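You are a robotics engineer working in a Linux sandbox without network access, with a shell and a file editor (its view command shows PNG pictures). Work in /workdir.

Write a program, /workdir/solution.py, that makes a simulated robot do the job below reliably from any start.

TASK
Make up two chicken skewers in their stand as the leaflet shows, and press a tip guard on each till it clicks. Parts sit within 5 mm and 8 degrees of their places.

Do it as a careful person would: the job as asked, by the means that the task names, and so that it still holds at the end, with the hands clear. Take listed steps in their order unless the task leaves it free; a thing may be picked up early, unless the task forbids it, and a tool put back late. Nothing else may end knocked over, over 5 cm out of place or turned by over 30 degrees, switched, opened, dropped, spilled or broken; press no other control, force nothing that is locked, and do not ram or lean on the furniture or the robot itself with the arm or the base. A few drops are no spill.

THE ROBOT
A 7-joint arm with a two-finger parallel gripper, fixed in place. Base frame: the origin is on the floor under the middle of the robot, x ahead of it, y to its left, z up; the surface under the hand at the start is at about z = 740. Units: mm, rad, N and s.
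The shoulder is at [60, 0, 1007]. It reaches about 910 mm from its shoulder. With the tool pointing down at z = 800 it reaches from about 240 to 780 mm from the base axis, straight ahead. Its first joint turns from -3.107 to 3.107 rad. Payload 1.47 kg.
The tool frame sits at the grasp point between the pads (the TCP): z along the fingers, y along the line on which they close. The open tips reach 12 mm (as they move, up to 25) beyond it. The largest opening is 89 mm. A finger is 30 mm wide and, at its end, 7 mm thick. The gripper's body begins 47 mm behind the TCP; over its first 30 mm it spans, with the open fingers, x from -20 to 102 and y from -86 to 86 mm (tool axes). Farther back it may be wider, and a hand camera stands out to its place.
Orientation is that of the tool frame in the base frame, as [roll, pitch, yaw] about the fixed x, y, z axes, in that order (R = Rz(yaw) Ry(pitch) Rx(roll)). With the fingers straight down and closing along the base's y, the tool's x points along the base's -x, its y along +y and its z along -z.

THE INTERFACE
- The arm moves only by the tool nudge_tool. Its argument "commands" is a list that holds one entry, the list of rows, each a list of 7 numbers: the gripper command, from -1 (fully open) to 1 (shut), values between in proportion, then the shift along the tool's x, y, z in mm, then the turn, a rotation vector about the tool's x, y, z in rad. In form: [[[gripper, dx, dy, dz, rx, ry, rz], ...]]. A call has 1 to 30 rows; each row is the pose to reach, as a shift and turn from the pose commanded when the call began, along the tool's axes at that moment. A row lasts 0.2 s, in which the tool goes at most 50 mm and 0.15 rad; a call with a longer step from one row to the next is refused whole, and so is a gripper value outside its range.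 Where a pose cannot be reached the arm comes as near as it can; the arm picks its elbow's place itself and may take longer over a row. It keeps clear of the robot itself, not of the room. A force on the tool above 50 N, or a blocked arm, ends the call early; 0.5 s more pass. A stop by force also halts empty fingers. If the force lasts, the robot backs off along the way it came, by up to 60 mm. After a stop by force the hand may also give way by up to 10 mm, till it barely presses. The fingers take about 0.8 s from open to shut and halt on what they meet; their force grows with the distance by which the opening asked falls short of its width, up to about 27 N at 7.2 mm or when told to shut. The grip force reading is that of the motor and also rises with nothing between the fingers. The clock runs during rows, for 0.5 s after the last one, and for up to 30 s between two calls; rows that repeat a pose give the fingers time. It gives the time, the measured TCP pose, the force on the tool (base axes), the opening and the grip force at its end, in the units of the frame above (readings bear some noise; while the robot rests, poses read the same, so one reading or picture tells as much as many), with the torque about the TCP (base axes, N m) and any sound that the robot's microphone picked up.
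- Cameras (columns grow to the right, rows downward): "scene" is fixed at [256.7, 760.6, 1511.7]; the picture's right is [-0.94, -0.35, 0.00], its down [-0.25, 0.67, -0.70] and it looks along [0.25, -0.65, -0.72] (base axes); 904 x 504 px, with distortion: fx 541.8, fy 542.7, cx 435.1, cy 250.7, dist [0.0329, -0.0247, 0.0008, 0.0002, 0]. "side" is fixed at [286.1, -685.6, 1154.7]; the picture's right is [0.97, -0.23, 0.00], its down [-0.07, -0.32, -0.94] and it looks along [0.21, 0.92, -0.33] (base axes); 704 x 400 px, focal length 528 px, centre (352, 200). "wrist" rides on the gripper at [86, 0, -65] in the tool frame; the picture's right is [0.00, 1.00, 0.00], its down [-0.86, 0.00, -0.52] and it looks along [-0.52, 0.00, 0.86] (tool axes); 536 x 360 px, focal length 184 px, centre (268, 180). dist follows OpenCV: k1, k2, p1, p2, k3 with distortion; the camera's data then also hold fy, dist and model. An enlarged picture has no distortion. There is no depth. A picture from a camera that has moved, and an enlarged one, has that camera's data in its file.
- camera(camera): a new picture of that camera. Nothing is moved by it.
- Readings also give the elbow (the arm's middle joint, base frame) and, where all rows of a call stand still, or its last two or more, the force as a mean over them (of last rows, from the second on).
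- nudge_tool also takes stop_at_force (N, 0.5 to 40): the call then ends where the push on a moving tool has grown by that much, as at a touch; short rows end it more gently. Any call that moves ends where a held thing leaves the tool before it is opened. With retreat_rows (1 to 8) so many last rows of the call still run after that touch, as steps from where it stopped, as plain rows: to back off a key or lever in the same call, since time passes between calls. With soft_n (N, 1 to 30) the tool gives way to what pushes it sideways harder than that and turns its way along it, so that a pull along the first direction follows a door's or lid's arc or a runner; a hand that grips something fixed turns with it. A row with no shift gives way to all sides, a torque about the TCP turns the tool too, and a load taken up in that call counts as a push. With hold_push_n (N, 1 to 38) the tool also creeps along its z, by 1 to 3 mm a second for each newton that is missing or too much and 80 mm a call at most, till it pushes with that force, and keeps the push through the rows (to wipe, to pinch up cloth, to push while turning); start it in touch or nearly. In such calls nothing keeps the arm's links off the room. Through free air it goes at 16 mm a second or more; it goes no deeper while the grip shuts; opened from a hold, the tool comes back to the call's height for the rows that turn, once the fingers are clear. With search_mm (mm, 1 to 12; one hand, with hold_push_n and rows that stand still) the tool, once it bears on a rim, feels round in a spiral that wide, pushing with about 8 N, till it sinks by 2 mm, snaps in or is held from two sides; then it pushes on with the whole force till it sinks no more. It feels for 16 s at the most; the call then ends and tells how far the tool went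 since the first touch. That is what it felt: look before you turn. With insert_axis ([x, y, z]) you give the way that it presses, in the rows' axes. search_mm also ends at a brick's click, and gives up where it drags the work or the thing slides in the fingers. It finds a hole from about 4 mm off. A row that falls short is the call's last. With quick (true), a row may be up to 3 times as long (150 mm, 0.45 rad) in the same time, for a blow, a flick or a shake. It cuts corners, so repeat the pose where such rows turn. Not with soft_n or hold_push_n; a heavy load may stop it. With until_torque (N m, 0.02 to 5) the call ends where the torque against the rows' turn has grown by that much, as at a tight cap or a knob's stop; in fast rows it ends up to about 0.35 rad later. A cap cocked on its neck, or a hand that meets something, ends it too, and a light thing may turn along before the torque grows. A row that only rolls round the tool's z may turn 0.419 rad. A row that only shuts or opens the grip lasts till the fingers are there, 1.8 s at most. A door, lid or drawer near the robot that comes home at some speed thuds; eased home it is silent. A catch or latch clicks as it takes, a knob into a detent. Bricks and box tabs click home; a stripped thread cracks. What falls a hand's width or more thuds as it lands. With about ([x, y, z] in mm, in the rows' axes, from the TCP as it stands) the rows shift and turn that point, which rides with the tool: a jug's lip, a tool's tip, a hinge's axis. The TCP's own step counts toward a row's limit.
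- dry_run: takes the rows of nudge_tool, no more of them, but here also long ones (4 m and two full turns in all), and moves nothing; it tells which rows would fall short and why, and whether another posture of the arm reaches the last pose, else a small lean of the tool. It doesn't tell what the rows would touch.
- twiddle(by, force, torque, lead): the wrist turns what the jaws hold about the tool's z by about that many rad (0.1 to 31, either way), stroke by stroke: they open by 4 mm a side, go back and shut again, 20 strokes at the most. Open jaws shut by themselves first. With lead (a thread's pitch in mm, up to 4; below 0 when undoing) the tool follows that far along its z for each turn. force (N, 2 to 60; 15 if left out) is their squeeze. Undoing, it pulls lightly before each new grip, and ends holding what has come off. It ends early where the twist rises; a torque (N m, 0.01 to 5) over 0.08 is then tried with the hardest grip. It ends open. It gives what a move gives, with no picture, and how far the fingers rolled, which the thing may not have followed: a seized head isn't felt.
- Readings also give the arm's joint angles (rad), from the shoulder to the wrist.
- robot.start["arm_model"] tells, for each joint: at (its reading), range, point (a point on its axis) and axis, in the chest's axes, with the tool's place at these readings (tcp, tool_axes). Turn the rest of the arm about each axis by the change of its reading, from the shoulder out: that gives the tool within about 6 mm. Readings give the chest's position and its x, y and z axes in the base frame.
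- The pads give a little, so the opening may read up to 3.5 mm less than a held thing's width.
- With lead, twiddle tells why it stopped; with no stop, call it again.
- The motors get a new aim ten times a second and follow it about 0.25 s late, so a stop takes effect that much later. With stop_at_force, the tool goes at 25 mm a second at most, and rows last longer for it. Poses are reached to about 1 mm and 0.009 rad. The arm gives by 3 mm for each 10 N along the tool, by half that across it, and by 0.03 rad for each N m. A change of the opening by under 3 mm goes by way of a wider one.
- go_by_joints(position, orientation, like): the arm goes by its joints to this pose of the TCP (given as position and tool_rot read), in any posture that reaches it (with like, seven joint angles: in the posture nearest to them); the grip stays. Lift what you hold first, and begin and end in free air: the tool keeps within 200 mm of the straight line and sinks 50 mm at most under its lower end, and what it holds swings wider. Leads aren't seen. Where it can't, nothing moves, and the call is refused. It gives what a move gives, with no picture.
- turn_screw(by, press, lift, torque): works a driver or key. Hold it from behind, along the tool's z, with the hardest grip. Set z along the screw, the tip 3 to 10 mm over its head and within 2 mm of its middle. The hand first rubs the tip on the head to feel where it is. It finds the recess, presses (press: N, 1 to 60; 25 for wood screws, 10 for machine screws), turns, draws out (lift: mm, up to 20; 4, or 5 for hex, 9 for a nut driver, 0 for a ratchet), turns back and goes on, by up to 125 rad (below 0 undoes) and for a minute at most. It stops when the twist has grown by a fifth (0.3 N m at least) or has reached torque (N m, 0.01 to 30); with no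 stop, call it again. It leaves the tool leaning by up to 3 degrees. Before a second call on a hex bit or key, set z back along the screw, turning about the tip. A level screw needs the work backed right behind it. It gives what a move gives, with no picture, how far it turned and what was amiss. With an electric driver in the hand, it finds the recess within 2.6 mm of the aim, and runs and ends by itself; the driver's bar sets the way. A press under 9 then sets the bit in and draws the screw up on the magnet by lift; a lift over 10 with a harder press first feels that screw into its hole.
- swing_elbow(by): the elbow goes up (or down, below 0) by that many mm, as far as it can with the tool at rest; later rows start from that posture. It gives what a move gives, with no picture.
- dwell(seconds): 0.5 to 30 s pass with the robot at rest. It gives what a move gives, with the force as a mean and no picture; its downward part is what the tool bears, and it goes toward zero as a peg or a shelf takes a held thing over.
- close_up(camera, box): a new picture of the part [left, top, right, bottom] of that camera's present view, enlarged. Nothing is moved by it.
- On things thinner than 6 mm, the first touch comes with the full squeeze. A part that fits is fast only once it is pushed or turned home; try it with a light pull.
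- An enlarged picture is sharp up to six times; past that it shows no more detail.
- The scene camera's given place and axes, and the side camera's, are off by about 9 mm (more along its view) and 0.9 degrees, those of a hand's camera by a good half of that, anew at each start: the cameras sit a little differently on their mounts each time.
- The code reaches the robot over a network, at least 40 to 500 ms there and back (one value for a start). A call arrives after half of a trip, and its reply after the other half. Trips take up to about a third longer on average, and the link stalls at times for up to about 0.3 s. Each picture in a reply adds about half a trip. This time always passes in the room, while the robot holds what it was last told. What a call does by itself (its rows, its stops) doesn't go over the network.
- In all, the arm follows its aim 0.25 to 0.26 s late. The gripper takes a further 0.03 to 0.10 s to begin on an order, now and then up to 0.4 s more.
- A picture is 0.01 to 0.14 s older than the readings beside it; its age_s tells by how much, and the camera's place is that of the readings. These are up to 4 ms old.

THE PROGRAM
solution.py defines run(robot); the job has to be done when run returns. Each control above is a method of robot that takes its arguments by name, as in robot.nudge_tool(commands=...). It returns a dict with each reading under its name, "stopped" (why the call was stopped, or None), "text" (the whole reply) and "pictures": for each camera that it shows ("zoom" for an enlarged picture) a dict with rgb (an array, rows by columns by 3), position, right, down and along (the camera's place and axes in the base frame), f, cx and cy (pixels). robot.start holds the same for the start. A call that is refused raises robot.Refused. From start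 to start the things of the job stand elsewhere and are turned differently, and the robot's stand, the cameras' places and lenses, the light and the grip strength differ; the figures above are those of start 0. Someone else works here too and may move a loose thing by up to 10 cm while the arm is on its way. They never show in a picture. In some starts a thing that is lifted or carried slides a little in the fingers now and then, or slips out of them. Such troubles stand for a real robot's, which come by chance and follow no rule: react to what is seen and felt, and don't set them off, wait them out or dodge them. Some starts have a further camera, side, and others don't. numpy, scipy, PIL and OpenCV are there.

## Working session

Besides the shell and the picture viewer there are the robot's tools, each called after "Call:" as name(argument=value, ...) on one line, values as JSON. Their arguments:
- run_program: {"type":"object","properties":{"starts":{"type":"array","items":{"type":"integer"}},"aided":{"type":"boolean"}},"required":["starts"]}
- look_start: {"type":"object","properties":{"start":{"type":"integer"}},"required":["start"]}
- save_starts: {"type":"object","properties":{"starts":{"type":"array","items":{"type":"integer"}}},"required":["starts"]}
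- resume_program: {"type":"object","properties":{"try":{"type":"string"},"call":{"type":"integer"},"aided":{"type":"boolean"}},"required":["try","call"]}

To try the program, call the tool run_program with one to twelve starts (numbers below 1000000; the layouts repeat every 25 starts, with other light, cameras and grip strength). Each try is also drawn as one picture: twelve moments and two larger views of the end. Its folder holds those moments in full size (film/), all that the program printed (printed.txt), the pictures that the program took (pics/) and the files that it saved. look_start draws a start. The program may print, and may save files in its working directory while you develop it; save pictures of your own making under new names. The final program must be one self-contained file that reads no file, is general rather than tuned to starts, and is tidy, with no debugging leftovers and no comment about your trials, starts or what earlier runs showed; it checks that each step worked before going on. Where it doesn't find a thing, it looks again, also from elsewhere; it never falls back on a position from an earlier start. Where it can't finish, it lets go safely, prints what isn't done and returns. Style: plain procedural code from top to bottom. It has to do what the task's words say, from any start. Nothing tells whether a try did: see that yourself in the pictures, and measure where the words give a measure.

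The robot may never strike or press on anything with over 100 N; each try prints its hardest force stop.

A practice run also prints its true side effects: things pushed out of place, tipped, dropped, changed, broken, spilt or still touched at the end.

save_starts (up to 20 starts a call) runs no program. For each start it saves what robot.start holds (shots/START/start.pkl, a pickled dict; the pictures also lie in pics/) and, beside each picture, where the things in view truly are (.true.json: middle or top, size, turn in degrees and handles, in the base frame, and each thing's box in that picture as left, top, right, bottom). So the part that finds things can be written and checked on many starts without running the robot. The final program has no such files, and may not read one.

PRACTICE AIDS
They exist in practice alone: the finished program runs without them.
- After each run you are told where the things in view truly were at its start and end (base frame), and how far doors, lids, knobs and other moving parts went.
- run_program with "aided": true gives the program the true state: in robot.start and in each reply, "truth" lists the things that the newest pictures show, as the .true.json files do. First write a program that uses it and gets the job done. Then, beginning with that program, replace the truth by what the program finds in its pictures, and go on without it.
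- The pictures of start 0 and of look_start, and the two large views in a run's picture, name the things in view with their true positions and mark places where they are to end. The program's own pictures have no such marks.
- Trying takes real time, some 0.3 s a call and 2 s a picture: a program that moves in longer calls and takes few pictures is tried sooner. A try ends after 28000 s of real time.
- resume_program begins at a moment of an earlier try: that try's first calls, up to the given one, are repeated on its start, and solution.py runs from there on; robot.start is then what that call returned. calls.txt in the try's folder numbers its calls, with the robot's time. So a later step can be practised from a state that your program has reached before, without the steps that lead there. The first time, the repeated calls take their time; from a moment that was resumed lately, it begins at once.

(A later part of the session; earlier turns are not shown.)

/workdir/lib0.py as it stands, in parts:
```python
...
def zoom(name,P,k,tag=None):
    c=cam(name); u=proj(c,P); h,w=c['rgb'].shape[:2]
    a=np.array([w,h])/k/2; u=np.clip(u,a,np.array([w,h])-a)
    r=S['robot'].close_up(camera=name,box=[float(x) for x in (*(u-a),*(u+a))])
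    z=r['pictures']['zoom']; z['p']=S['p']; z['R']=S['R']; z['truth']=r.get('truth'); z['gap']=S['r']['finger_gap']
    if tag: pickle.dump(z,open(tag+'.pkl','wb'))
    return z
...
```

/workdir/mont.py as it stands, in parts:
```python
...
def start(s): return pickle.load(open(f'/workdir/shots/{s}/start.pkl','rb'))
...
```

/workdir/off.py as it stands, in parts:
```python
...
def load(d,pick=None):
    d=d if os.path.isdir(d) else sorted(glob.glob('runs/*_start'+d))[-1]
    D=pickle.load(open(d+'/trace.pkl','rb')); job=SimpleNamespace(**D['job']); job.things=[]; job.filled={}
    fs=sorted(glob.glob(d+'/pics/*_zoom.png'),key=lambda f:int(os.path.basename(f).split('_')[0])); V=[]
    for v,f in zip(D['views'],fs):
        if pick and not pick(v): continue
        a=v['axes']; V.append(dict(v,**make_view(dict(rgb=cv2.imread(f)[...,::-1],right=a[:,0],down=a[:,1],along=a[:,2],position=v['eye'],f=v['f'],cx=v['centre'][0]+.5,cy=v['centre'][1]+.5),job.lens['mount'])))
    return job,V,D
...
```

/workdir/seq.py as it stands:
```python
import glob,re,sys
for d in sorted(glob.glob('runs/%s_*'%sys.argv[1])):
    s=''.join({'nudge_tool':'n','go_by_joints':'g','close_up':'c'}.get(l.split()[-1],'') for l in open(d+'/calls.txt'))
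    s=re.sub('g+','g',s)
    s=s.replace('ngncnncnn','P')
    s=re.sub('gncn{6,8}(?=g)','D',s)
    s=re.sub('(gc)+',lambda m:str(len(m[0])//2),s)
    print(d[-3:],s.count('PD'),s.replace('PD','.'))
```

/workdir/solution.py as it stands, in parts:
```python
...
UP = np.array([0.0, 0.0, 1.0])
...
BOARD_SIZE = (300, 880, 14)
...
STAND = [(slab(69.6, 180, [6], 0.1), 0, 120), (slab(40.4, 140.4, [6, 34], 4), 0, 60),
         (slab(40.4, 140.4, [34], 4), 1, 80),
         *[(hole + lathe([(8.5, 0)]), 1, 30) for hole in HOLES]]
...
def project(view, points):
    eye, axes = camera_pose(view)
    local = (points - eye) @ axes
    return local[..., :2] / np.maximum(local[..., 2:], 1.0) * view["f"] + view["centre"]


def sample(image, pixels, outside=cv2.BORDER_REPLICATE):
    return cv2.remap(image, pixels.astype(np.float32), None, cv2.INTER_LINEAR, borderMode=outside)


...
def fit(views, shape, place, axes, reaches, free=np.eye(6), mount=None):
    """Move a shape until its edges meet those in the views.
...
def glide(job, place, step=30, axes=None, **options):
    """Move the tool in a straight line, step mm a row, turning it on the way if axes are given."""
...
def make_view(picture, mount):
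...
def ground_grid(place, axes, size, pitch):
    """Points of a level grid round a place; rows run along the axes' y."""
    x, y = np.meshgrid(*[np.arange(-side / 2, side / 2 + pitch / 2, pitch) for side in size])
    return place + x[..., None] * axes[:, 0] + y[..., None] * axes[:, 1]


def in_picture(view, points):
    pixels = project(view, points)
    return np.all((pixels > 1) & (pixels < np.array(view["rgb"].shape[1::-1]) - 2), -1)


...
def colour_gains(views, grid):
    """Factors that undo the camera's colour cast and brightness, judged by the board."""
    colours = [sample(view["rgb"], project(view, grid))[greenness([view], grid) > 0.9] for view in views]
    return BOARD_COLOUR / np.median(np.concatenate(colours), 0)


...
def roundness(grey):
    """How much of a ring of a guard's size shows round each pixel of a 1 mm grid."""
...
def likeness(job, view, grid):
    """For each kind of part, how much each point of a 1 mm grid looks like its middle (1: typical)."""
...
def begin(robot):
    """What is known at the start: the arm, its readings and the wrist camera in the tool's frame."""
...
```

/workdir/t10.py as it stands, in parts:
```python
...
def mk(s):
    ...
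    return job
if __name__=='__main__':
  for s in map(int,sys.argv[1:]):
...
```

Call:
run_program(starts=[212,222,224,226,228,230,231,232,233,234,235,236], aided=false)

```text
start 212: the program ran to its end; ended at 1039 s after 537 calls; force stops 0; side effects: none; picture: runs/043_start212/film.png
truly, at the start (base frame, mm): steel skewer middle [510.0, 255.0, 771.0], turned -45.0 degrees; chicken cube middle [280.0, 345.0, 766.0], turned 118.0 degrees; green pepper ring middle [173.0, 457.0, 763.0], turned 54.0 degrees; chicken cube middle [281.0, 421.0, 766.0], turned 65.0 degrees; cherry tomato middle [465.0, 375.0, 770.0], turned -118.0 degrees; chicken cube middle [313.0, 656.0, 766.0], turned 42.0 degrees; steel skewer middle [552.0, 213.0, 771.0], turned -45.0 degrees; chicken cube middle [159.0, 592.0, 770.0], turned -28.0 degrees; green pepper ring middle [589.0, 168.0, 763.0], turned -32.0 degrees; chicken cube middle [356.0, 619.0, 766.0], turned -22.0 degrees; cherry tomato middle [221.0, 436.0, 766.0], turned -124.0 degrees; chicken cube middle [25.0, 574.0, 766.0], turned 155.0 degrees; tip guard middle [499.0, 106.0, 763.0], turned 138.0 degrees; tip guard middle [391.0, 530.0, 763.0], turned 12.0 degrees; skewer stand middle [304.0, 502.0, 771.0], turned -45.0 degrees; long green board middle [290.0, 488.0, 756.0], turned -45.0 degrees
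truly, at the end (base frame, mm): steel skewer middle [272.0, 534.0, 857.0], turned -90.0 degrees; chicken cube middle [272.0, 535.0, 922.0], turned 55.0 degrees; green pepper ring middle [271.0, 535.0, 852.0], turned 8.0 degrees; chicken cube middle [272.0, 535.0, 873.0], turned 5.0 degrees; cherry tomato middle [337.0, 470.0, 897.0], turned -29.0 degrees; chicken cube middle [272.0, 534.0, 831.0], turned -45.0 degrees; steel skewer middle [336.0, 471.0, 857.0], turned 50.0 degrees; chicken cube middle [336.0, 471.0, 873.0], turned 40.0 degrees; green pepper ring middle [337.0, 471.0, 852.0], turned -15.0 degrees; chicken cube middle [335.0, 472.0, 831.0], turned -9.0 degrees; cherry tomato middle [273.0, 533.0, 897.0], turned -31.0 degrees; chicken cube middle [335.0, 470.0, 922.0], turned 90.0 degrees; tip guard middle [336.0, 471.0, 951.0], turned -27.0 degrees; tip guard middle [272.0, 534.0, 951.0], turned -34.0 degrees; steel vegetable tray middle [453.0, 368.0, 760.0], turned -45.0 degrees; skewer stand middle [304.0, 502.0, 771.0], turned -45.0 degrees
Both skewers are made up and both tip guards have clicked.

start 222: the program ran to its end; ended at 779 s after 505 calls; force stops 0; side effects: none; picture: runs/043_start222/film.png
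truly, at the start (base frame, mm): steel skewer middle [491.0, -80.0, 771.0], turned -90.0 degrees; chicken cube middle [536.0, 424.0, 770.0], turned -95.0 degrees; green pepper ring middle [634.0, -32.0, 763.0], turned 177.0 degrees; chicken cube middle [369.0, 275.0, 766.0], turned 85.0 degrees; cherry tomato middle [623.0, 98.0, 766.0], turned 42.0 degrees; chicken cube middle [586.0, 282.0, 766.0], turned 20.0 degrees; steel skewer middle [491.0, -140.0, 771.0], turned -90.0 degrees; chicken cube middle [369.0, 575.0, 766.0], turned -108.0 degrees; green pepper ring middle [403.0, 127.0, 763.0], turned 170.0 degrees; chicken cube middle [388.0, 422.0, 766.0], turned 25.0 degrees; cherry tomato middle [455.0, 255.0, 766.0], turned -172.0 degrees; chicken cube middle [445.0, 346.0, 766.0], turned 95.0 degrees; tip guard middle [394.0, 165.0, 763.0], turned -150.0 degrees; tip guard middle [361.0, -160.0, 763.0], turned 66.0 degrees; steel vegetable tray middle [530.0, 40.0, 760.0], turned -90.0 degrees; skewer stand middle [520.0, 240.0, 771.0], turned -90.0 degrees
truly, at the end (base frame, mm): steel skewer middle [520.0, 285.0, 857.0], turned 31.0 degrees; chicken cube middle [521.0, 286.0, 873.0], turned -40.0 degrees; green pepper ring middle [520.0, 196.0, 852.0], turned -19.0 degrees; chicken cube middle [519.0, 196.0, 873.0], turned -5.0 degrees; cherry tomato middle [520.0, 194.0, 897.0], turned -18.0 degrees; chicken cube middle [519.0, 285.0, 831.0], turned -90.0 degrees; steel skewer middle [520.0, 195.0, 857.0], turned -9.0 degrees; chicken cube middle [519.0, 196.0, 922.0], turned 45.0 degrees; green pepper ring middle [520.0, 285.0, 852.0], turned 170.0 degrees; chicken cube middle [520.0, 285.0, 922.0], turned 10.0 degrees; cherry tomato middle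 [519.0, 286.0, 897.0], turned -37.0 degrees; chicken cube middle [520.0, 195.0, 831.0], turned -55.0 degrees; tip guard middle [520.0, 285.0, 951.0], turned 104.0 degrees; tip guard middle [520.0, 195.0, 951.0], turned 140.0 degrees; steel vegetable tray middle [530.0, 40.0, 760.0], turned -90.0 degrees; skewer stand middle [520.0, 240.0, 771.0], turned -90.0 degrees
Both skewers are made up and both tip guards have clicked.

start 224: the program ran to its end; ended at 804 s after 539 calls; force stops 0; side effects: none; picture: runs/043_start224/film.png
truly, at the start (base frame, mm): steel skewer middle [441.0, -180.0, 771.0], turned -90.0 degrees; chicken cube middle [325.0, 278.0, 766.0], turned 154.0 degrees; green pepper ring middle [589.0, 21.0, 763.0], turned 26.0 degrees; chicken cube middle [340.0, 178.0, 766.0], turned 29.0 degrees; cherry tomato middle [355.0, -38.0, 766.0], turned -79.0 degrees; chicken cube middle [329.0, 395.0, 766.0], turned 164.0 degrees; steel skewer middle [441.0, -240.0, 771.0], turned -90.0 degrees; chicken cube middle [591.0, 175.0, 766.0], turned -61.0 degrees; green pepper ring middle [397.0, 96.0, 763.0], turned -57.0 degrees; chicken cube middle [421.0, 259.0, 766.0], turned 175.0 degrees; cherry tomato middle [480.0, -37.0, 770.0], turned 43.0 degrees; chicken cube middle [499.0, 313.0, 770.0], turned 130.0 degrees; tip guard middle [308.0, -46.0, 763.0], turned 85.0 degrees; tip guard middle [323.0, -215.0, 763.0], turned -157.0 degrees; steel vegetable tray middle [480.0, -60.0, 760.0], turned -90.0 degrees; skewer stand middle [470.0, 140.0, 771.0], turned -90.0 degrees
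truly, at the end (base frame, mm): steel skewer middle [470.0, 185.0, 857.0], turned 31.0 degrees; chicken cube middle [469.0, 185.0, 873.0], turned -40.0 degrees; green pepper ring middle [469.0, 184.0, 852.0], turned -46.0 degrees; chicken cube middle [470.0, 96.0, 831.0], turned -55.0 degrees; cherry tomato middle [470.0, 94.0, 897.0], turned 162.0 degrees; chicken cube middle [470.0, 185.0, 922.0], turned 9.0 degrees; steel skewer middle [470.0, 95.0, 857.0], turned -68.0 degrees; chicken cube middle [470.0, 186.0, 831.0], turned -90.0 degrees; green pepper ring middle [472.0, 94.0, 852.0], turned 96.0 degrees; chicken cube middle [470.0, 94.0, 873.0], turned -5.0 degrees; cherry tomato middle [471.0, 184.0, 897.0], turned 161.0 degrees; chicken cube middle [470.0, 95.0, 922.0], turned 45.0 degrees; tip guard middle [470.0, 185.0, 951.0], turned 100.0 degrees; tip guard middle [470.0, 95.0, 951.0], turned 112.0 degrees; skewer stand middle [470.0, 140.0, 771.0], turned -90.0 degrees; long green board middle [450.0, 140.0, 756.0], turned -90.0 degrees
Both skewers are made up and both tip guards have clicked.

start 226: the program ran to its end; ended at 957 s after 592 calls; force stops 0; side effects: none; picture: runs/043_start226/film.png
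truly, at the start (base frame, mm): steel skewer middle [474.0, 291.0, 771.0], turned -45.0 degrees; chicken cube middle [303.0, 643.0, 766.0], turned -67.0 degrees; green pepper ring middle [515.0, 442.0, 763.0], turned 85.0 degrees; chicken cube middle [58.0, 522.0, 766.0], turned 131.0 degrees; cherry tomato middle [342.0, 569.0, 766.0], turned -169.0 degrees; chicken cube middle [-15.0, 605.0, 766.0], turned 172.0 degrees; steel skewer middle [517.0, 248.0, 771.0], turned -45.0 degrees; chicken cube middle [176.0, 354.0, 755.0], turned -139.0 degrees; green pepper ring middle [389.0, 512.0, 763.0], turned 65.0 degrees; chicken cube middle [57.0, 772.0, 770.0], turned -52.0 degrees; cherry tomato middle [273.0, 376.0, 766.0], turned 123.0 degrees; chicken cube middle [112.0, 616.0, 770.0], turned 108.0 degrees; tip guard middle [462.0, 496.0, 763.0], turned -22.0 degrees; tip guard middle [208.0, 460.0, 763.0], turned -60.0 degrees; steel vegetable tray middle [417.0, 403.0, 760.0], turned -45.0 degrees; skewer stand middle [269.0, 537.0, 771.0], turned -45.0 degrees
truly, at the end (base frame, mm): steel skewer middle [237.0, 569.0, 857.0], turned -59.0 degrees; chicken cube middle [237.0, 570.0, 922.0], turned 55.0 degrees; green pepper ring middle [302.0, 506.0, 852.0], turned -170.0 degrees; chicken cube middle [301.0, 506.0, 831.0], turned -12.0 degrees; cherry tomato middle [238.0, 570.0, 897.0], turned -49.0 degrees; chicken cube middle [301.0, 507.0, 873.0], turned 40.0 degrees; steel skewer middle [301.0, 506.0, 857.0], turned 53.0 degrees; chicken cube middle [237.0, 569.0, 873.0], turned -174.0 degrees; green pepper ring middle [236.0, 570.0, 852.0], turned -98.0 degrees; chicken cube middle [301.0, 507.0, 922.0], turned 90.0 degrees; cherry tomato middle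 [302.0, 506.0, 897.0], turned -176.0 degrees; chicken cube middle [237.0, 569.0, 831.0], turned 45.0 degrees; tip guard middle [301.0, 506.0, 951.0], turned 83.0 degrees; tip guard middle [237.0, 569.0, 951.0], turned 150.0 degrees; steel vegetable tray middle [417.0, 403.0, 760.0], turned -45.0 degrees; skewer stand middle [269.0, 537.0, 771.0], turned -45.0 degrees
Both skewers are made up and both tip guards have clicked.

start 228: the program ran to its end; ended at 1060 s after 610 calls; force stops 0; side effects: none; picture: runs/043_start228/film.png
truly, at the start (base frame, mm): steel skewer middle [510.0, 255.0, 771.0], turned -45.0 degrees; chicken cube middle [258.0, 412.0, 766.0], turned 98.0 degrees; green pepper ring middle [335.0, 239.0, 763.0], turned -16.0 degrees; chicken cube middle [365.0, 543.0, 766.0], turned 87.0 degrees; cherry tomato middle [285.0, 368.0, 766.0], turned -133.0 degrees; chicken cube middle [53.0, 476.0, 755.0], turned -142.0 degrees; steel skewer middle [552.0, 213.0, 771.0], turned -45.0 degrees; chicken cube middle [214.0, 479.0, 766.0], turned -177.0 degrees; green pepper ring middle [552.0, 416.0, 763.0], turned 71.0 degrees; chicken cube middle [163.0, 619.0, 770.0], turned 84.0 degrees; cherry tomato middle [274.0, 311.0, 766.0], turned 72.0 degrees; chicken cube middle [322.0, 593.0, 766.0], turned 116.0 degrees; tip guard middle [146.0, 405.0, 749.0], turned 21.0 degrees; tip guard middle [593.0, 349.0, 763.0], turned -144.0 degrees; skewer stand middle [304.0, 502.0, 771.0], turned -45.0 degrees; long green board middle [290.0, 488.0, 756.0], turned -45.0 degrees
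truly, at the end (base frame, mm): steel skewer middle [272.0, 534.0, 857.0], turned -90.0 degrees; chicken cube middle [272.0, 533.0, 873.0], turned 4.0 degrees; green pepper ring middle [335.0, 469.0, 852.0], turned 14.0 degrees; chicken cube middle [272.0, 534.0, 922.0], turned 55.0 degrees; cherry tomato middle [273.0, 534.0, 897.0], turned 92.0 degrees; chicken cube middle [335.0, 470.0, 873.0], turned -140.0 degrees; steel skewer middle [336.0, 470.0, 857.0], turned 51.0 degrees; chicken cube middle [272.0, 533.0, 831.0], turned 135.0 degrees; green pepper ring middle [272.0, 534.0, 852.0], turned 11.0 degrees; chicken cube middle [335.0, 469.0, 831.0], turned 168.0 degrees; cherry tomato middle [335.0, 471.0, 897.0], turned 28.0 degrees; chicken cube middle [334.0, 470.0, 922.0], turned 90.0 degrees; tip guard middle [336.0, 470.0, 951.0], turned 126.0 degrees; tip guard middle [272.0, 534.0, 951.0], turned 126.0 degrees; skewer stand middle [304.0, 502.0, 771.0], turned -45.0 degrees; long green board middle [290.0, 488.0, 756.0], turned -45.0 degrees
Both skewers are made up and both tip guards have clicked.

start 230: the program ran to its end; ended at 1097 s after 563 calls; force stops 0; side effects: none; picture: runs/043_start230/film.png
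truly, at the start (base frame, mm): steel skewer middle [591.0, -80.0, 771.0], turned -90.0 degrees; chicken cube middle [711.0, 201.0, 766.0], turned 158.0 degrees; green pepper ring middle [528.0, -217.0, 749.0], turned 64.0 degrees; chicken cube middle [551.0, 353.0, 766.0], turned -71.0 degrees; cherry tomato middle [508.0, 85.0, 766.0], turned 10.0 degrees; chicken cube middle [484.0, 411.0, 766.0], turned 35.0 degrees; steel skewer middle [591.0, -140.0, 771.0], turned -90.0 degrees; chicken cube middle [700.0, 336.0, 766.0], turned 47.0 degrees; green pepper ring middle [494.0, 191.0, 763.0], turned -61.0 degrees; chicken cube middle [467.0, 499.0, 766.0], turned 107.0 degrees; cherry tomato middle [501.0, 302.0, 766.0], turned 125.0 degrees; chicken cube middle [475.0, 596.0, 766.0], turned -50.0 degrees; tip guard middle [428.0, -49.0, 749.0], turned 146.0 degrees; tip guard middle [471.0, -21.0, 763.0], turned -22.0 degrees
truly, at the end (base frame, mm): steel skewer middle [620.0, 285.0, 857.0], turned -27.0 degrees; chicken cube middle [619.0, 285.0, 922.0], turned 10.0 degrees; green pepper ring middle [620.0, 195.0, 852.0], turned 95.0 degrees; chicken cube middle [620.0, 285.0, 873.0], turned -40.0 degrees; cherry tomato middle [619.0, 196.0, 897.0], turned 118.0 degrees; chicken cube middle [619.0, 196.0, 831.0], turned 125.0 degrees; steel skewer middle [620.0, 195.0, 857.0], turned -8.0 degrees; chicken cube middle [621.0, 286.0, 831.0], turned 91.0 degrees; green pepper ring middle [619.0, 285.0, 852.0], turned -34.0 degrees; chicken cube middle [619.0, 196.0, 873.0], turned -5.0 degrees; cherry tomato middle [619.0, 286.0, 897.0], turned -144.0 degrees; chicken cube middle [619.0, 196.0, 922.0], turned 45.0 degrees; tip guard middle [620.0, 195.0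, 951.0], turned -94.0 degrees; tip guard middle [620.0, 285.0, 951.0], turned -158.0 degrees; skewer stand middle [620.0, 240.0, 771.0], turned -90.0 degrees; long green board middle [600.0, 240.0, 756.0], turned -90.0 degrees
Both skewers are made up and both tip guards have clicked.

start 231: the program ran to its end; ended at 901 s after 533 calls; force stops 0; side effects: none; picture: runs/043_start231/film.png
truly, at the start (base frame, mm): steel skewer middle [441.0, -230.0, 771.0], turned -90.0 degrees; chicken cube middle [382.0, 128.0, 766.0], turned 161.0 degrees; green pepper ring middle [374.0, 24.0, 763.0], turned 69.0 degrees; chicken cube middle [306.0, 342.0, 766.0], turned 151.0 degrees; cherry tomato middle [570.0, -230.0, 766.0], turned 112.0 degrees; chicken cube middle [569.0, 113.0, 766.0], turned -57.0 degrees; steel skewer middle [441.0, -290.0, 771.0], turned -90.0 degrees; chicken cube middle [495.0, 209.0, 766.0], turned 179.0 degrees; green pepper ring middle [388.0, -113.0, 763.0], turned -79.0 degrees; chicken cube middle [394.0, 210.0, 766.0], turned 90.0 degrees; cherry tomato middle [570.0, -110.0, 767.0], turned 104.0 degrees; chicken cube middle [318.0, 283.0, 766.0], turned -44.0 degrees; tip guard middle [302.0, -196.0, 763.0], turned -103.0 degrees; tip guard middle [285.0, -137.0, 749.0], turned -55.0 degrees; steel vegetable tray middle [480.0, -110.0, 760.0], turned -90.0 degrees
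truly, at the end (base frame, mm): steel skewer middle [470.0, 135.0, 857.0], turned 32.0 degrees; chicken cube middle [470.0, 46.0, 831.0], turned -55.0 degrees; green pepper ring middle [469.0, 45.0, 852.0], turned 112.0 degrees; chicken cube middle [470.0, 45.0, 922.0], turned 45.0 degrees; cherry tomato middle [469.0, 45.0, 897.0], turned -143.0 degrees; chicken cube middle [470.0, 136.0, 831.0], turned -90.0 degrees; steel skewer middle [470.0, 45.0, 857.0], turned -9.0 degrees; chicken cube middle [471.0, 136.0, 873.0], turned -130.0 degrees; green pepper ring middle [471.0, 135.0, 852.0], turned -168.0 degrees; chicken cube middle [469.0, 46.0, 873.0], turned -4.0 degrees; cherry tomato middle [471.0, 136.0, 897.0], turned 46.0 degrees; chicken cube middle [471.0, 136.0, 922.0], turned 10.0 degrees; tip guard middle [470.0, 135.0, 951.0], turned -88.0 degrees; tip guard middle [470.0, 45.0, 951.0], turned -146.0 degrees; steel vegetable tray middle [480.0, -110.0, 760.0], turned -90.0 degrees; skewer stand middle [470.0, 90.0, 771.0], turned -90.0 degrees
Both skewers are made up and both tip guards have clicked.

start 232: the program ran to its end; ended at 909 s after 538 calls; force stops 0; side effects: none; picture: runs/043_start232/film.png
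truly, at the start (base frame, mm): steel skewer middle [474.0, 291.0, 771.0], turned -45.0 degrees; chicken cube middle [127.0, 638.0, 770.0], turned 6.0 degrees; green pepper ring middle [341.0, 247.0, 763.0], turned 126.0 degrees; chicken cube middle [221.0, 430.0, 766.0], turned -112.0 degrees; cherry tomato middle [353.0, 398.0, 770.0], turned -122.0 degrees; chicken cube middle [103.0, 725.0, 770.0], turned 43.0 degrees; steel skewer middle [517.0, 248.0, 771.0], turned -45.0 degrees; chicken cube middle [276.0, 627.0, 766.0], turned 132.0 degrees; green pepper ring middle [170.0, 539.0, 763.0], turned 154.0 degrees; chicken cube middle [115.0, 476.0, 766.0], turned 121.0 degrees; cherry tomato middle [415.0, 482.0, 770.0], turned 150.0 degrees; chicken cube middle [6.0, 562.0, 766.0], turned -62.0 degrees; tip guard middle [569.0, 250.0, 763.0], turned -26.0 degrees; tip guard middle [235.0, 473.0, 763.0], turned -44.0 degrees; steel vegetable tray middle [417.0, 403.0, 760.0], turned -45.0 degrees; skewer stand middle [269.0, 537.0, 771.0], turned -45.0 degrees
truly, at the end (base frame, mm): steel skewer middle [237.0, 570.0, 857.0], turned -89.0 degrees; chicken cube middle [300.0, 505.0, 831.0], turned 169.0 degrees; green pepper ring middle [300.0, 506.0, 852.0], turned -7.0 degrees; chicken cube middle [236.0, 570.0, 831.0], turned 136.0 degrees; cherry tomato middle [300.0, 506.0, 897.0], turned 178.0 degrees; chicken cube middle [301.0, 506.0, 873.0], turned 41.0 degrees; steel skewer middle [301.0, 506.0, 857.0], turned 54.0 degrees; chicken cube middle [299.0, 506.0, 922.0], turned 90.0 degrees; green pepper ring middle [236.0, 568.0, 852.0], turned 154.0 degrees; chicken cube middle [236.0, 570.0, 873.0], turned 5.0 degrees; cherry tomato middle [236.0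, 570.0, 897.0], turned -90.0 degrees; chicken cube middle [236.0, 570.0, 922.0], turned 55.0 degrees; tip guard middle [301.0, 506.0, 951.0], turned -161.0 degrees; tip guard middle [237.0, 570.0, 951.0], turned 45.0 degrees; steel vegetable tray middle [417.0, 403.0, 760.0], turned -45.0 degrees; skewer stand middle [269.0, 537.0, 771.0], turned -45.0 degrees
Both skewers are made up and both tip guards have clicked.

start 233: the program ran to its end; ended at 1109 s after 755 calls; force stops 0; side effects: none; picture: runs/043_start233/film.png
truly, at the start (base frame, mm): steel skewer middle [510.0, 255.0, 771.0], turned -45.0 degrees; chicken cube middle [410.0, 553.0, 766.0], turned 168.0 degrees; green pepper ring middle [268.0, 424.0, 763.0], turned 133.0 degrees; chicken cube middle [278.0, 617.0, 766.0], turned -137.0 degrees; cherry tomato middle [501.0, 478.0, 766.0], turned -46.0 degrees; chicken cube middle [8.0, 597.0, 766.0], turned 169.0 degrees; steel skewer middle [552.0, 213.0, 771.0], turned -45.0 degrees; chicken cube middle [90.0, 521.0, 766.0], turned -28.0 degrees; green pepper ring middle [378.0, 306.0, 763.0], turned -151.0 degrees; chicken cube middle [92.0, 737.0, 770.0], turned -52.0 degrees; cherry tomato middle [247.0, 347.0, 766.0], turned 60.0 degrees; chicken cube middle [136.0, 499.0, 766.0], turned -65.0 degrees; tip guard middle [380.0, 157.0, 749.0], turned 129.0 degrees; tip guard middle [175.0, 479.0, 763.0], turned -137.0 degrees; steel vegetable tray middle [453.0, 368.0, 760.0], turned -45.0 degrees
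truly, at the end (base frame, mm): steel skewer middle [272.0, 534.0, 857.0], turned -84.0 degrees; chicken cube middle [271.0, 534.0, 831.0], turned -46.0 degrees; green pepper ring middle [272.0, 533.0, 852.0], turned -43.0 degrees; chicken cube middle [272.0, 533.0, 873.0], turned 5.0 degrees; cherry tomato middle [271.0, 534.0, 897.0], turned 75.0 degrees; chicken cube middle [336.0, 471.0, 922.0], turned 90.0 degrees; steel skewer middle [336.0, 471.0, 857.0], turned 49.0 degrees; chicken cube middle [335.0, 471.0, 873.0], turned 40.0 degrees; green pepper ring middle [335.0, 471.0, 852.0], turned -53.0 degrees; chicken cube middle [271.0, 534.0, 922.0], turned 55.0 degrees; cherry tomato middle [335.0, 470.0, 897.0], turned 106.0 degrees; chicken cube middle [335.0, 470.0, 831.0], turned -10.0 degrees; tip guard middle [336.0, 471.0, 951.0], turned -134.0 degrees; tip guard middle [272.0, 534.0, 951.0], turned 119.0 degrees; steel vegetable tray middle [453.0, 368.0, 760.0], turned -45.0 degrees; skewer stand middle [304.0, 502.0, 771.0], turned -45.0 degrees
Both skewers are made up and both tip guards have clicked.

start 234: the program ran to its end; ended at 796 s after 574 calls; force stops 0; side effects: skewer tomato13 on the floor; picture: runs/043_start234/film.png
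truly, at the start (base frame, mm): steel skewer middle [441.0, -80.0, 771.0], turned -90.0 degrees; chicken cube middle [576.0, 293.0, 766.0], turned 81.0 degrees; green pepper ring middle [449.0, -198.0, 763.0], turned -137.0 degrees; chicken cube middle [372.0, 81.0, 766.0], turned 150.0 degrees; cherry tomato middle [367.0, 2.0, 766.0], turned -155.0 degrees; chicken cube middle [397.0, 319.0, 766.0], turned -67.0 degrees; steel skewer middle [441.0, -140.0, 771.0], turned -90.0 degrees; chicken cube middle [383.0, 246.0, 766.0], turned 154.0 degrees; green pepper ring middle [350.0, 176.0, 763.0], turned -148.0 degrees; chicken cube middle [328.0, 565.0, 766.0], turned -40.0 degrees; cherry tomato middle [398.0, 176.0, 766.0], turned 179.0 degrees; chicken cube middle [307.0, 459.0, 766.0], turned -130.0 degrees; tip guard middle [284.0, -13.0, 749.0], turned 45.0 degrees; tip guard middle [328.0, 218.0, 763.0], turned 153.0 degrees; skewer stand middle [470.0, 240.0, 771.0], turned -90.0 degrees; long green board middle [450.0, 240.0, 756.0], turned -90.0 degrees
truly, at the end (base frame, mm): steel skewer middle [470.0, 285.0, 857.0], turned 31.0 degrees; chicken cube middle [469.0, 285.0, 831.0], turned -89.0 degrees; green pepper ring middle [469.0, 195.0, 852.0], turned -108.0 degrees; chicken cube middle [469.0, 195.0, 873.0], turned -5.0 degrees; cherry tomato middle [470.0, 286.0, 897.0], turned -64.0 degrees; chicken cube middle [470.0, 195.0, 831.0], turned 125.0 degrees; steel skewer middle [470.0, 195.0, 857.0], turned -10.0 degrees; chicken cube middle [470.0, 284.0, 873.0], turned -40.0 degrees; green pepper ring middle [470.0, 284.0, 852.0], turned 168.0 degrees; chicken cube middle [328.0, 565.0, 766.0], turned -40.0 degrees; cherry tomato middle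 [180.0, 245.0, 12.0], turned -76.0 degrees; chicken cube middle [307.0, 459.0, 766.0], turned -130.0 degrees; tip guard middle [284.0, -13.0, 749.0], turned 45.0 degrees; tip guard middle [328.0, 218.0, 763.0], turned 153.0 degrees; steel meat tray middle [450.0, 490.0, 760.0], turned -90.0 degrees
Stopped: no tomato was found that the hand can take.
Not done: tomato (right), chicken (left), chicken (right), guard (left), guard (right)

start 235: the program ran to its end; ended at 784 s after 511 calls; force stops 0; side effects: none; picture: runs/043_start235/film.png
truly, at the start (base frame, mm): steel skewer middle [441.0, -230.0, 771.0], turned -90.0 degrees; chicken cube middle [569.0, 57.0, 766.0], turned 67.0 degrees; green pepper ring middle [407.0, -375.0, 752.0], turned -7.0 degrees; chicken cube middle [368.0, 31.0, 766.0], turned 164.0 degrees; cherry tomato middle [471.0, -94.0, 770.0], turned -166.0 degrees; chicken cube middle [312.0, 65.0, 766.0], turned -47.0 degrees; steel skewer middle [441.0, -290.0, 771.0], turned -90.0 degrees; chicken cube middle [391.0, 135.0, 766.0], turned -115.0 degrees; green pepper ring middle [362.0, -152.0, 763.0], turned 132.0 degrees; chicken cube middle [486.0, 406.0, 770.0], turned -97.0 degrees; cherry tomato middle [305.0, -79.0, 766.0], turned -12.0 degrees; chicken cube middle [315.0, 177.0, 766.0], turned 175.0 degrees; tip guard middle [287.0, -1.0, 749.0], turned 163.0 degrees; tip guard middle [366.0, -33.0, 763.0], turned -93.0 degrees; steel vegetable tray middle [480.0, -110.0, 760.0], turned -90.0 degrees; skewer stand middle [470.0, 90.0, 771.0], turned -90.0 degrees
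truly, at the end (base frame, mm): steel skewer middle [470.0, 135.0, 857.0], turned -115.0 degrees; chicken cube middle [470.0, 135.0, 831.0], turned 90.0 degrees; green pepper ring middle [470.0, 46.0, 852.0], turned 128.0 degrees; chicken cube middle [470.0, 137.0, 873.0], turned -40.0 degrees; cherry tomato middle [470.0, 135.0, 897.0], turned 164.0 degrees; chicken cube middle [470.0, 45.0, 873.0], turned -5.0 degrees; steel skewer middle [470.0, 45.0, 857.0], turned -12.0 degrees; chicken cube middle [470.0, 46.0, 831.0], turned -56.0 degrees; green pepper ring middle [469.0, 135.0, 852.0], turned 147.0 degrees; chicken cube middle [469.0, 46.0, 922.0], turned 45.0 degrees; cherry tomato middle [470.0, 46.0, 897.0], turned -101.0 degrees; chicken cube middle [469.0, 136.0, 922.0], turned 10.0 degrees; tip guard middle [470.0, 45.0, 951.0], turned 73.0 degrees; tip guard middle [470.0, 135.0, 951.0], turned -124.0 degrees; steel vegetable tray middle [480.0, -110.0, 760.0], turned -90.0 degrees; skewer stand middle [470.0, 90.0, 771.0], turned -90.0 degrees
Both skewers are made up and both tip guards have clicked.

start 236: the program ran to its end; ended at 894 s after 538 calls; force stops 0; side effects: none; picture: runs/043_start236/film.png
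truly, at the start (base frame, mm): steel skewer middle [545.0, 220.0, 771.0], turned -45.0 degrees; chicken cube middle [200.0, 375.0, 766.0], turned 136.0 degrees; green pepper ring middle [445.0, 240.0, 763.0], turned 95.0 degrees; chicken cube middle [54.0, 536.0, 766.0], turned -123.0 degrees; cherry tomato middle [423.0, 188.0, 766.0], turned 118.0 degrees; chicken cube middle [255.0, 453.0, 766.0], turned -55.0 degrees; steel skewer middle [588.0, 177.0, 771.0], turned -45.0 degrees; chicken cube middle [433.0, 482.0, 766.0], turned 124.0 degrees; green pepper ring middle [407.0, 287.0, 763.0], turned -33.0 degrees; chicken cube middle [204.0, 486.0, 766.0], turned 133.0 degrees; cherry tomato middle [544.0, 320.0, 770.0], turned 132.0 degrees; chicken cube middle [353.0, 566.0, 766.0], turned -54.0 degrees; tip guard middle [308.0, 296.0, 763.0], turned -147.0 degrees; tip guard middle [621.0, 363.0, 763.0], turned -121.0 degrees; steel vegetable tray middle [488.0, 332.0, 760.0], turned -45.0 degrees; skewer stand middle [339.0, 467.0, 771.0], turned -45.0 degrees
truly, at the end (base frame, mm): steel skewer middle [308.0, 499.0, 857.0], turned 0.0 degrees; chicken cube middle [308.0, 497.0, 922.0], turned 55.0 degrees; green pepper ring middle [372.0, 434.0, 852.0], turned 20.0 degrees; chicken cube middle [371.0, 434.0, 922.0], turned 90.0 degrees; cherry tomato middle [370.0, 435.0, 897.0], turned -169.0 degrees; chicken cube middle [307.0, 499.0, 873.0], turned 4.0 degrees; steel skewer middle [371.0, 435.0, 857.0], turned -68.0 degrees; chicken cube middle [309.0, 498.0, 831.0], turned -44.0 degrees; green pepper ring middle [309.0, 498.0, 852.0], turned -105.0 degrees; chicken cube middle [370.0, 434.0, 873.0], turned 40.0 degrees; cherry tomato middle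 [308.0, 497.0, 897.0], turned -32.0 degrees; chicken cube middle [371.0, 434.0, 831.0], turned -11.0 degrees; tip guard middle [308.0, 499.0, 951.0], turned 123.0 degrees; tip guard middle [371.0, 434.0, 951.0], turned 149.0 degrees; skewer stand middle [339.0, 467.0, 771.0], turned -45.0 degrees; chicken skewers leaflet middle [516.0, 643.0, 873.0], turned -45.0 degrees
Both skewers are made up and both tip guards have clicked.
```

```bash
cd /workdir && python seq.py 043; python - <<'E'
import re
L=[l.split() for l in open('runs/043_start234/calls.txt')]
s=''.join({'nudge_tool':'n','go_by_joints':'g','close_up':'c'}.get(l[-1],'?') for l in L)
i=s.rfind('ncnnc')
print(' | '.join(' '.join([l[0],l[1],l[-1][:5]]) for l in L[i-3:i+16])); print(s[:i].count('c'))
E
```

```text
212 14 28.10.10.6.7.7.7.7.7.19.7.7.7.7.3n
222 14 28.10.7.7.7.7.7.7.7.7.7.7.7.7.3n
224 14 29.10.7.11.7.7.7.7.7.7.7.19.7.7.3n
226 14 28.10.11.7Pgnnnnn5.7.7.7.7.7.7.7.31.7.7.3n
228 14 28.10.7Pgnnnnn5Pgnnnnn5.11.7.7.7.7.7.7.7.19ngncn6.7.7.3n
230 13 28.10.7Pgnnnnn5.11.7ngncnnnnn6.7.7.7.7.7.7.6.7.6Pgncnnncnnncnnnnnnn3n
231 14 29.10.7.7Pn8.7.7.7.7.7.7.7.7.7.7.3n
232 13 28.10.7Pgnnnnn5.7.7.7.7.6.7.7.7.7.7.7Pgncnnncnnncnnnnnnn3n
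233 14 28.10.7.11.7P22.7.7.7.7.7.6.7Pn22.7.67.3n
234 9 29.10.7ngncnnn4.7ngncn6.7.7.7.7Pn4.7P22.7P54n
235 14 29.10.7.7.7.7.7.7.7.7.7.7.7.9.3n
236 14 34.10.7.7ngncn6.7.7.7.7.7.7.7.7.7.7.3n
455 660.6 close | 456 664.7 nudge | 457 666.3 go_by | 458 668.2 nudge | 459 668.3 close | 460 671.5 nudge | 461 672.9 nudge | 462 672.9 close | 463 674.8 nudge | 464 676.9 nudge | 465 679.3 go_by | 466 681.3 go_by | 467 681.4 close | 468 684.5 go_by | 469 684.7 close | 470 686.6 go_by | 471 686.7 close | 472 688.1 go_by | 473 688.2 close
164
```

View /workdir/runs/043_start234/film.png

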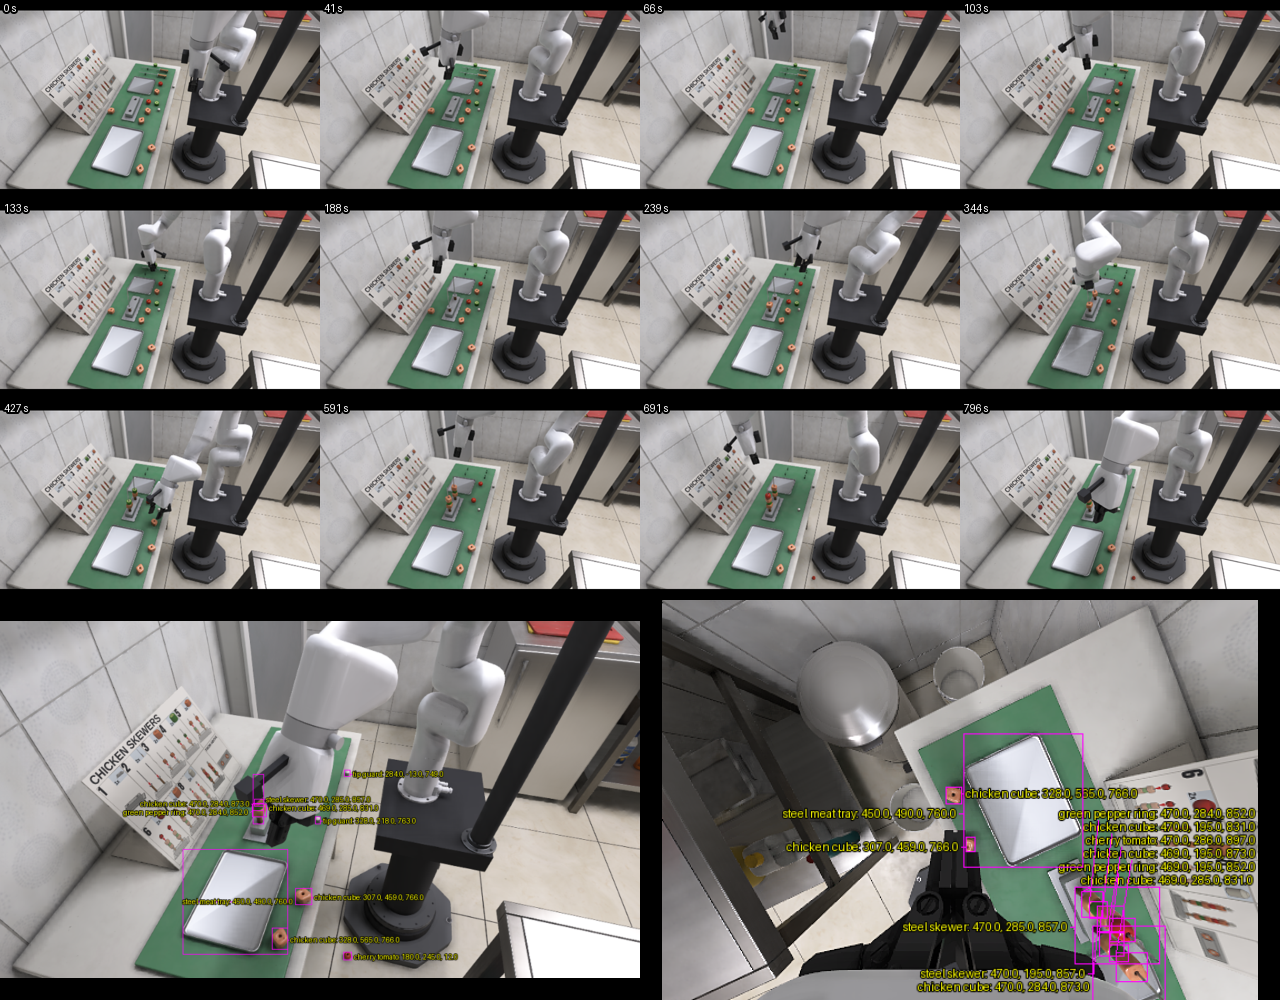

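```bash
cd /workdir && python - <<'E'
import cv2,glob,re,numpy as np
L=[l.split() for l in open('runs/043_start234/calls.txt')]
s=''.join({'nudge_tool':'n','go_by_joints':'g','close_up':'c'}.get(l[-1],'?') for l in L)
fs=sorted(glob.glob('runs/043_start234/pics/*zoom.png'))
print(len(fs),s.count('c'))
idx=[s[:m.start()].count('c')-(s.count('c')-len(fs)) for m in re.finditer('ncnnc',s)][-3:]
rows=[np.hstack([cv2.resize(cv2.imread(fs[i+k]),(402,270)) for i in idx]) for k in (0,1)]
cv2.imwrite('v/a.png',np.vstack(rows))
E
cp final_v2.py solution.py; cat >> solution.py <<'E'


def run(robot):
    robot.start["pictures"] = robot.camera(camera="wrist")["pictures"]; job = begin(robot); job.opening = 0
    show = lambda: print({k: job.reading.get(k) for k in ("position", "tool_rot", "wrist_force", "finger_gap", "grasp_force", "stopped", "heard")})
    show()
    glide(job, job.place + 55 * UP, 10); show()
    glide(job, np.append(job.place[:2], 1050), 30); show()
E
```

```text
220 220
```

View /workdir/v/a.png

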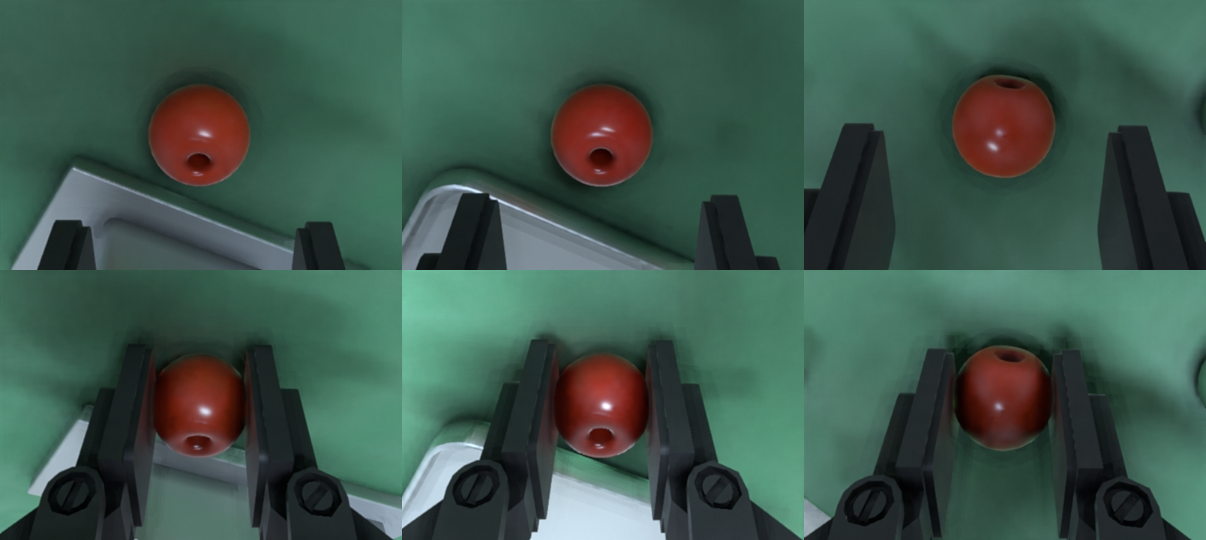

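Call:
resume_program(try="043_start234", call=462)

```text
start 234: the program ran to its end; ended at 677 s after 3 calls; force stops 0; side effects: skewer tomato13 is still touched; picture: runs/044_start234/film.png
truly, at the start (base frame, mm): steel skewer middle [441.0, -80.0, 771.0], turned -90.0 degrees; chicken cube middle [576.0, 293.0, 766.0], turned 81.0 degrees; green pepper ring middle [449.0, -198.0, 763.0], turned -137.0 degrees; chicken cube middle [372.0, 81.0, 766.0], turned 150.0 degrees; cherry tomato middle [367.0, 2.0, 766.0], turned -155.0 degrees; chicken cube middle [397.0, 319.0, 766.0], turned -67.0 degrees; steel skewer middle [441.0, -140.0, 771.0], turned -90.0 degrees; chicken cube middle [383.0, 246.0, 766.0], turned 154.0 degrees; green pepper ring middle [350.0, 176.0, 763.0], turned -148.0 degrees; chicken cube middle [328.0, 565.0, 766.0], turned -40.0 degrees; cherry tomato middle [398.0, 176.0, 766.0], turned 179.0 degrees; chicken cube middle [307.0, 459.0, 766.0], turned -130.0 degrees; tip guard middle [284.0, -13.0, 749.0], turned 45.0 degrees; tip guard middle [328.0, 218.0, 763.0], turned 153.0 degrees; skewer stand middle [470.0, 240.0, 771.0], turned -90.0 degrees; long green board middle [450.0, 240.0, 756.0], turned -90.0 degrees
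truly, at the end (base frame, mm): steel skewer middle [470.0, 285.0, 857.0], turned 31.0 degrees; chicken cube middle [469.0, 285.0, 831.0], turned -89.0 degrees; green pepper ring middle [469.0, 195.0, 852.0], turned -108.0 degrees; chicken cube middle [469.0, 195.0, 873.0], turned -5.0 degrees; cherry tomato middle [470.0, 286.0, 897.0], turned -64.0 degrees; chicken cube middle [470.0, 195.0, 831.0], turned 125.0 degrees; steel skewer middle [470.0, 195.0, 857.0], turned -10.0 degrees; chicken cube middle [470.0, 284.0, 873.0], turned -40.0 degrees; green pepper ring middle [470.0, 284.0, 852.0], turned 168.0 degrees; chicken cube middle [328.0, 565.0, 766.0], turned -40.0 degrees; cherry tomato middle [369.0, 160.0, 1032.0], turned 113.0 degrees; chicken cube middle [307.0, 459.0, 766.0], turned -130.0 degrees; tip guard middle [284.0, -13.0, 749.0], turned 45.0 degrees; tip guard middle [328.0, 218.0, 763.0], turned 153.0 degrees; skewer stand middle [470.0, 240.0, 771.0], turned -90.0 degrees; long green board middle [450.0, 240.0, 756.0], turned -90.0 degrees
{'position': [364.6, 153.9, 785.7], 'tool_rot': [-3.138, -0.497, 0.653], 'wrist_force': [0.0, 0.1, 0.0], 'finger_gap': 29.3, 'grasp_force': 27.8, 'stopped': None, 'heard': None}
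{'position': [362.6, 154.3, 840.8], 'tool_rot': [3.14, -0.49, 0.655], 'wrist_force': [0.2, 0.5, 0.3], 'finger_gap': 29.3, 'grasp_force': 27.7, 'stopped': None, 'heard': None}
{'position': [360.9, 153.8, 1049.9], 'tool_rot': [3.136, -0.492, 0.655], 'wrist_force': [0.0, -0.3, 0.3], 'finger_gap': 29.3, 'grasp_force': 27.9, 'stopped': None, 'heard': None}
```

```bash
cd /workdir && cp final_v2.py solution.py && cat > t52.py <<'E'
from t10 import *
import json,glob,re
def runviews(d,mount):
    out=[]
    for f in sorted(glob.glob(d+'/pics/*zoom.png')):
        j=json.load(open(f[:-4]+'.json')); j['rgb']=cv2.imread(f)[...,::-1].copy(); out.append(j)
    return out
def setup(d,layout):
    job=mk(layout); job.things=[]; P=runviews(d,None); mount=job.lens['mount']
    V=[make_view(p,mount) for p in P[:10]]
    job.gains=colour_gains(V[:3],ground_grid(*job.board,BOARD_SIZE[:2],10))
    print(fit(V[3:9],STAND,*job.stand,[10,10,8,6,4,3,2,1.5,1,1],np.eye(6)[[0,1,2,5]],mount)[::2],job.gains)
    return job,P,mount
if __name__=='__main__':
    job,P,mount=setup('runs/043_start233',8); job.filled={0:172,1:146}
    g=np.array([380,157,749.]); ims=[]
    for i in list(range(10,23))+list(range(len(P)-72,len(P)-3)):
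        v=make_view(P[i],mount)
        if not in_picture(v,g): continue
        grid=ground_grid(np.append(g[:2],762),job.board[1],(100,100),1)
        sc=likeness(job,v,grid)['guard'][38:63,38:63].max(); rr=roundness(sample(v['rgb'],project(v,grid)).mean(2))[38:63,38:63].max()/.88
        ray=v['eye']-g
        print(i,'score %.2f round %.2f slope %.2f f %.0f'%(sc,rr,np.hypot(*ray[:2])/ray[2],v['f']))
        im=np.uint8(255*sample(v['rgb'],project(v,ground_grid(np.append(g[:2],762),job.board[1],(100,100),.5)))[...,::-1]).copy()
        cv2.putText(im,str(i),(3,15),0,.5,(0,0,255)); ims.append(im)
    ims+=[ims[0]*0]*(-len(ims)%6)
    cv2.imwrite('v/a.png',np.vstack([np.hstack(ims[k:k+6]) for k in range(0,len(ims),6)])); print(len(P))
E
python t52.py
```

```text
(array([303.24, 501.38, 753.35]), np.float64(0.4322946314733507)) [1.03 1.06 1.13]
12 score 0.43 round 0.43 slope 0.18 f 493
13 score 0.61 round 0.61 slope 0.57 f 492
21 score 0.54 round 0.54 slope 0.23 f 493
22 score 0.49 round 0.49 slope 0.06 f 393
218 score 0.48 round 0.48 slope 0.38 f 494
221 score 0.41 round 0.41 slope 0.18 f 493
222 score 0.59 round 0.59 slope 0.57 f 492
254 score 0.54 round 0.54 slope 0.17 f 505
257 score 0.51 round 0.51 slope 0.36 f 493
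258 score 0.46 round 0.46 slope 0.81 f 487
268 score 0.55 round 0.55 slope 0.06 f 488
269 score 0.72 round 0.72 slope 0.09 f 1102
270 score 0.63 round 0.63 slope 0.49 f 1102
271 score 0.67 round 0.67 slope 0.48 f 1103
272 score 0.53 round 0.53 slope 0.59 f 856
273 score 0.43 round 0.43 slope 0.99 f 604
278
```

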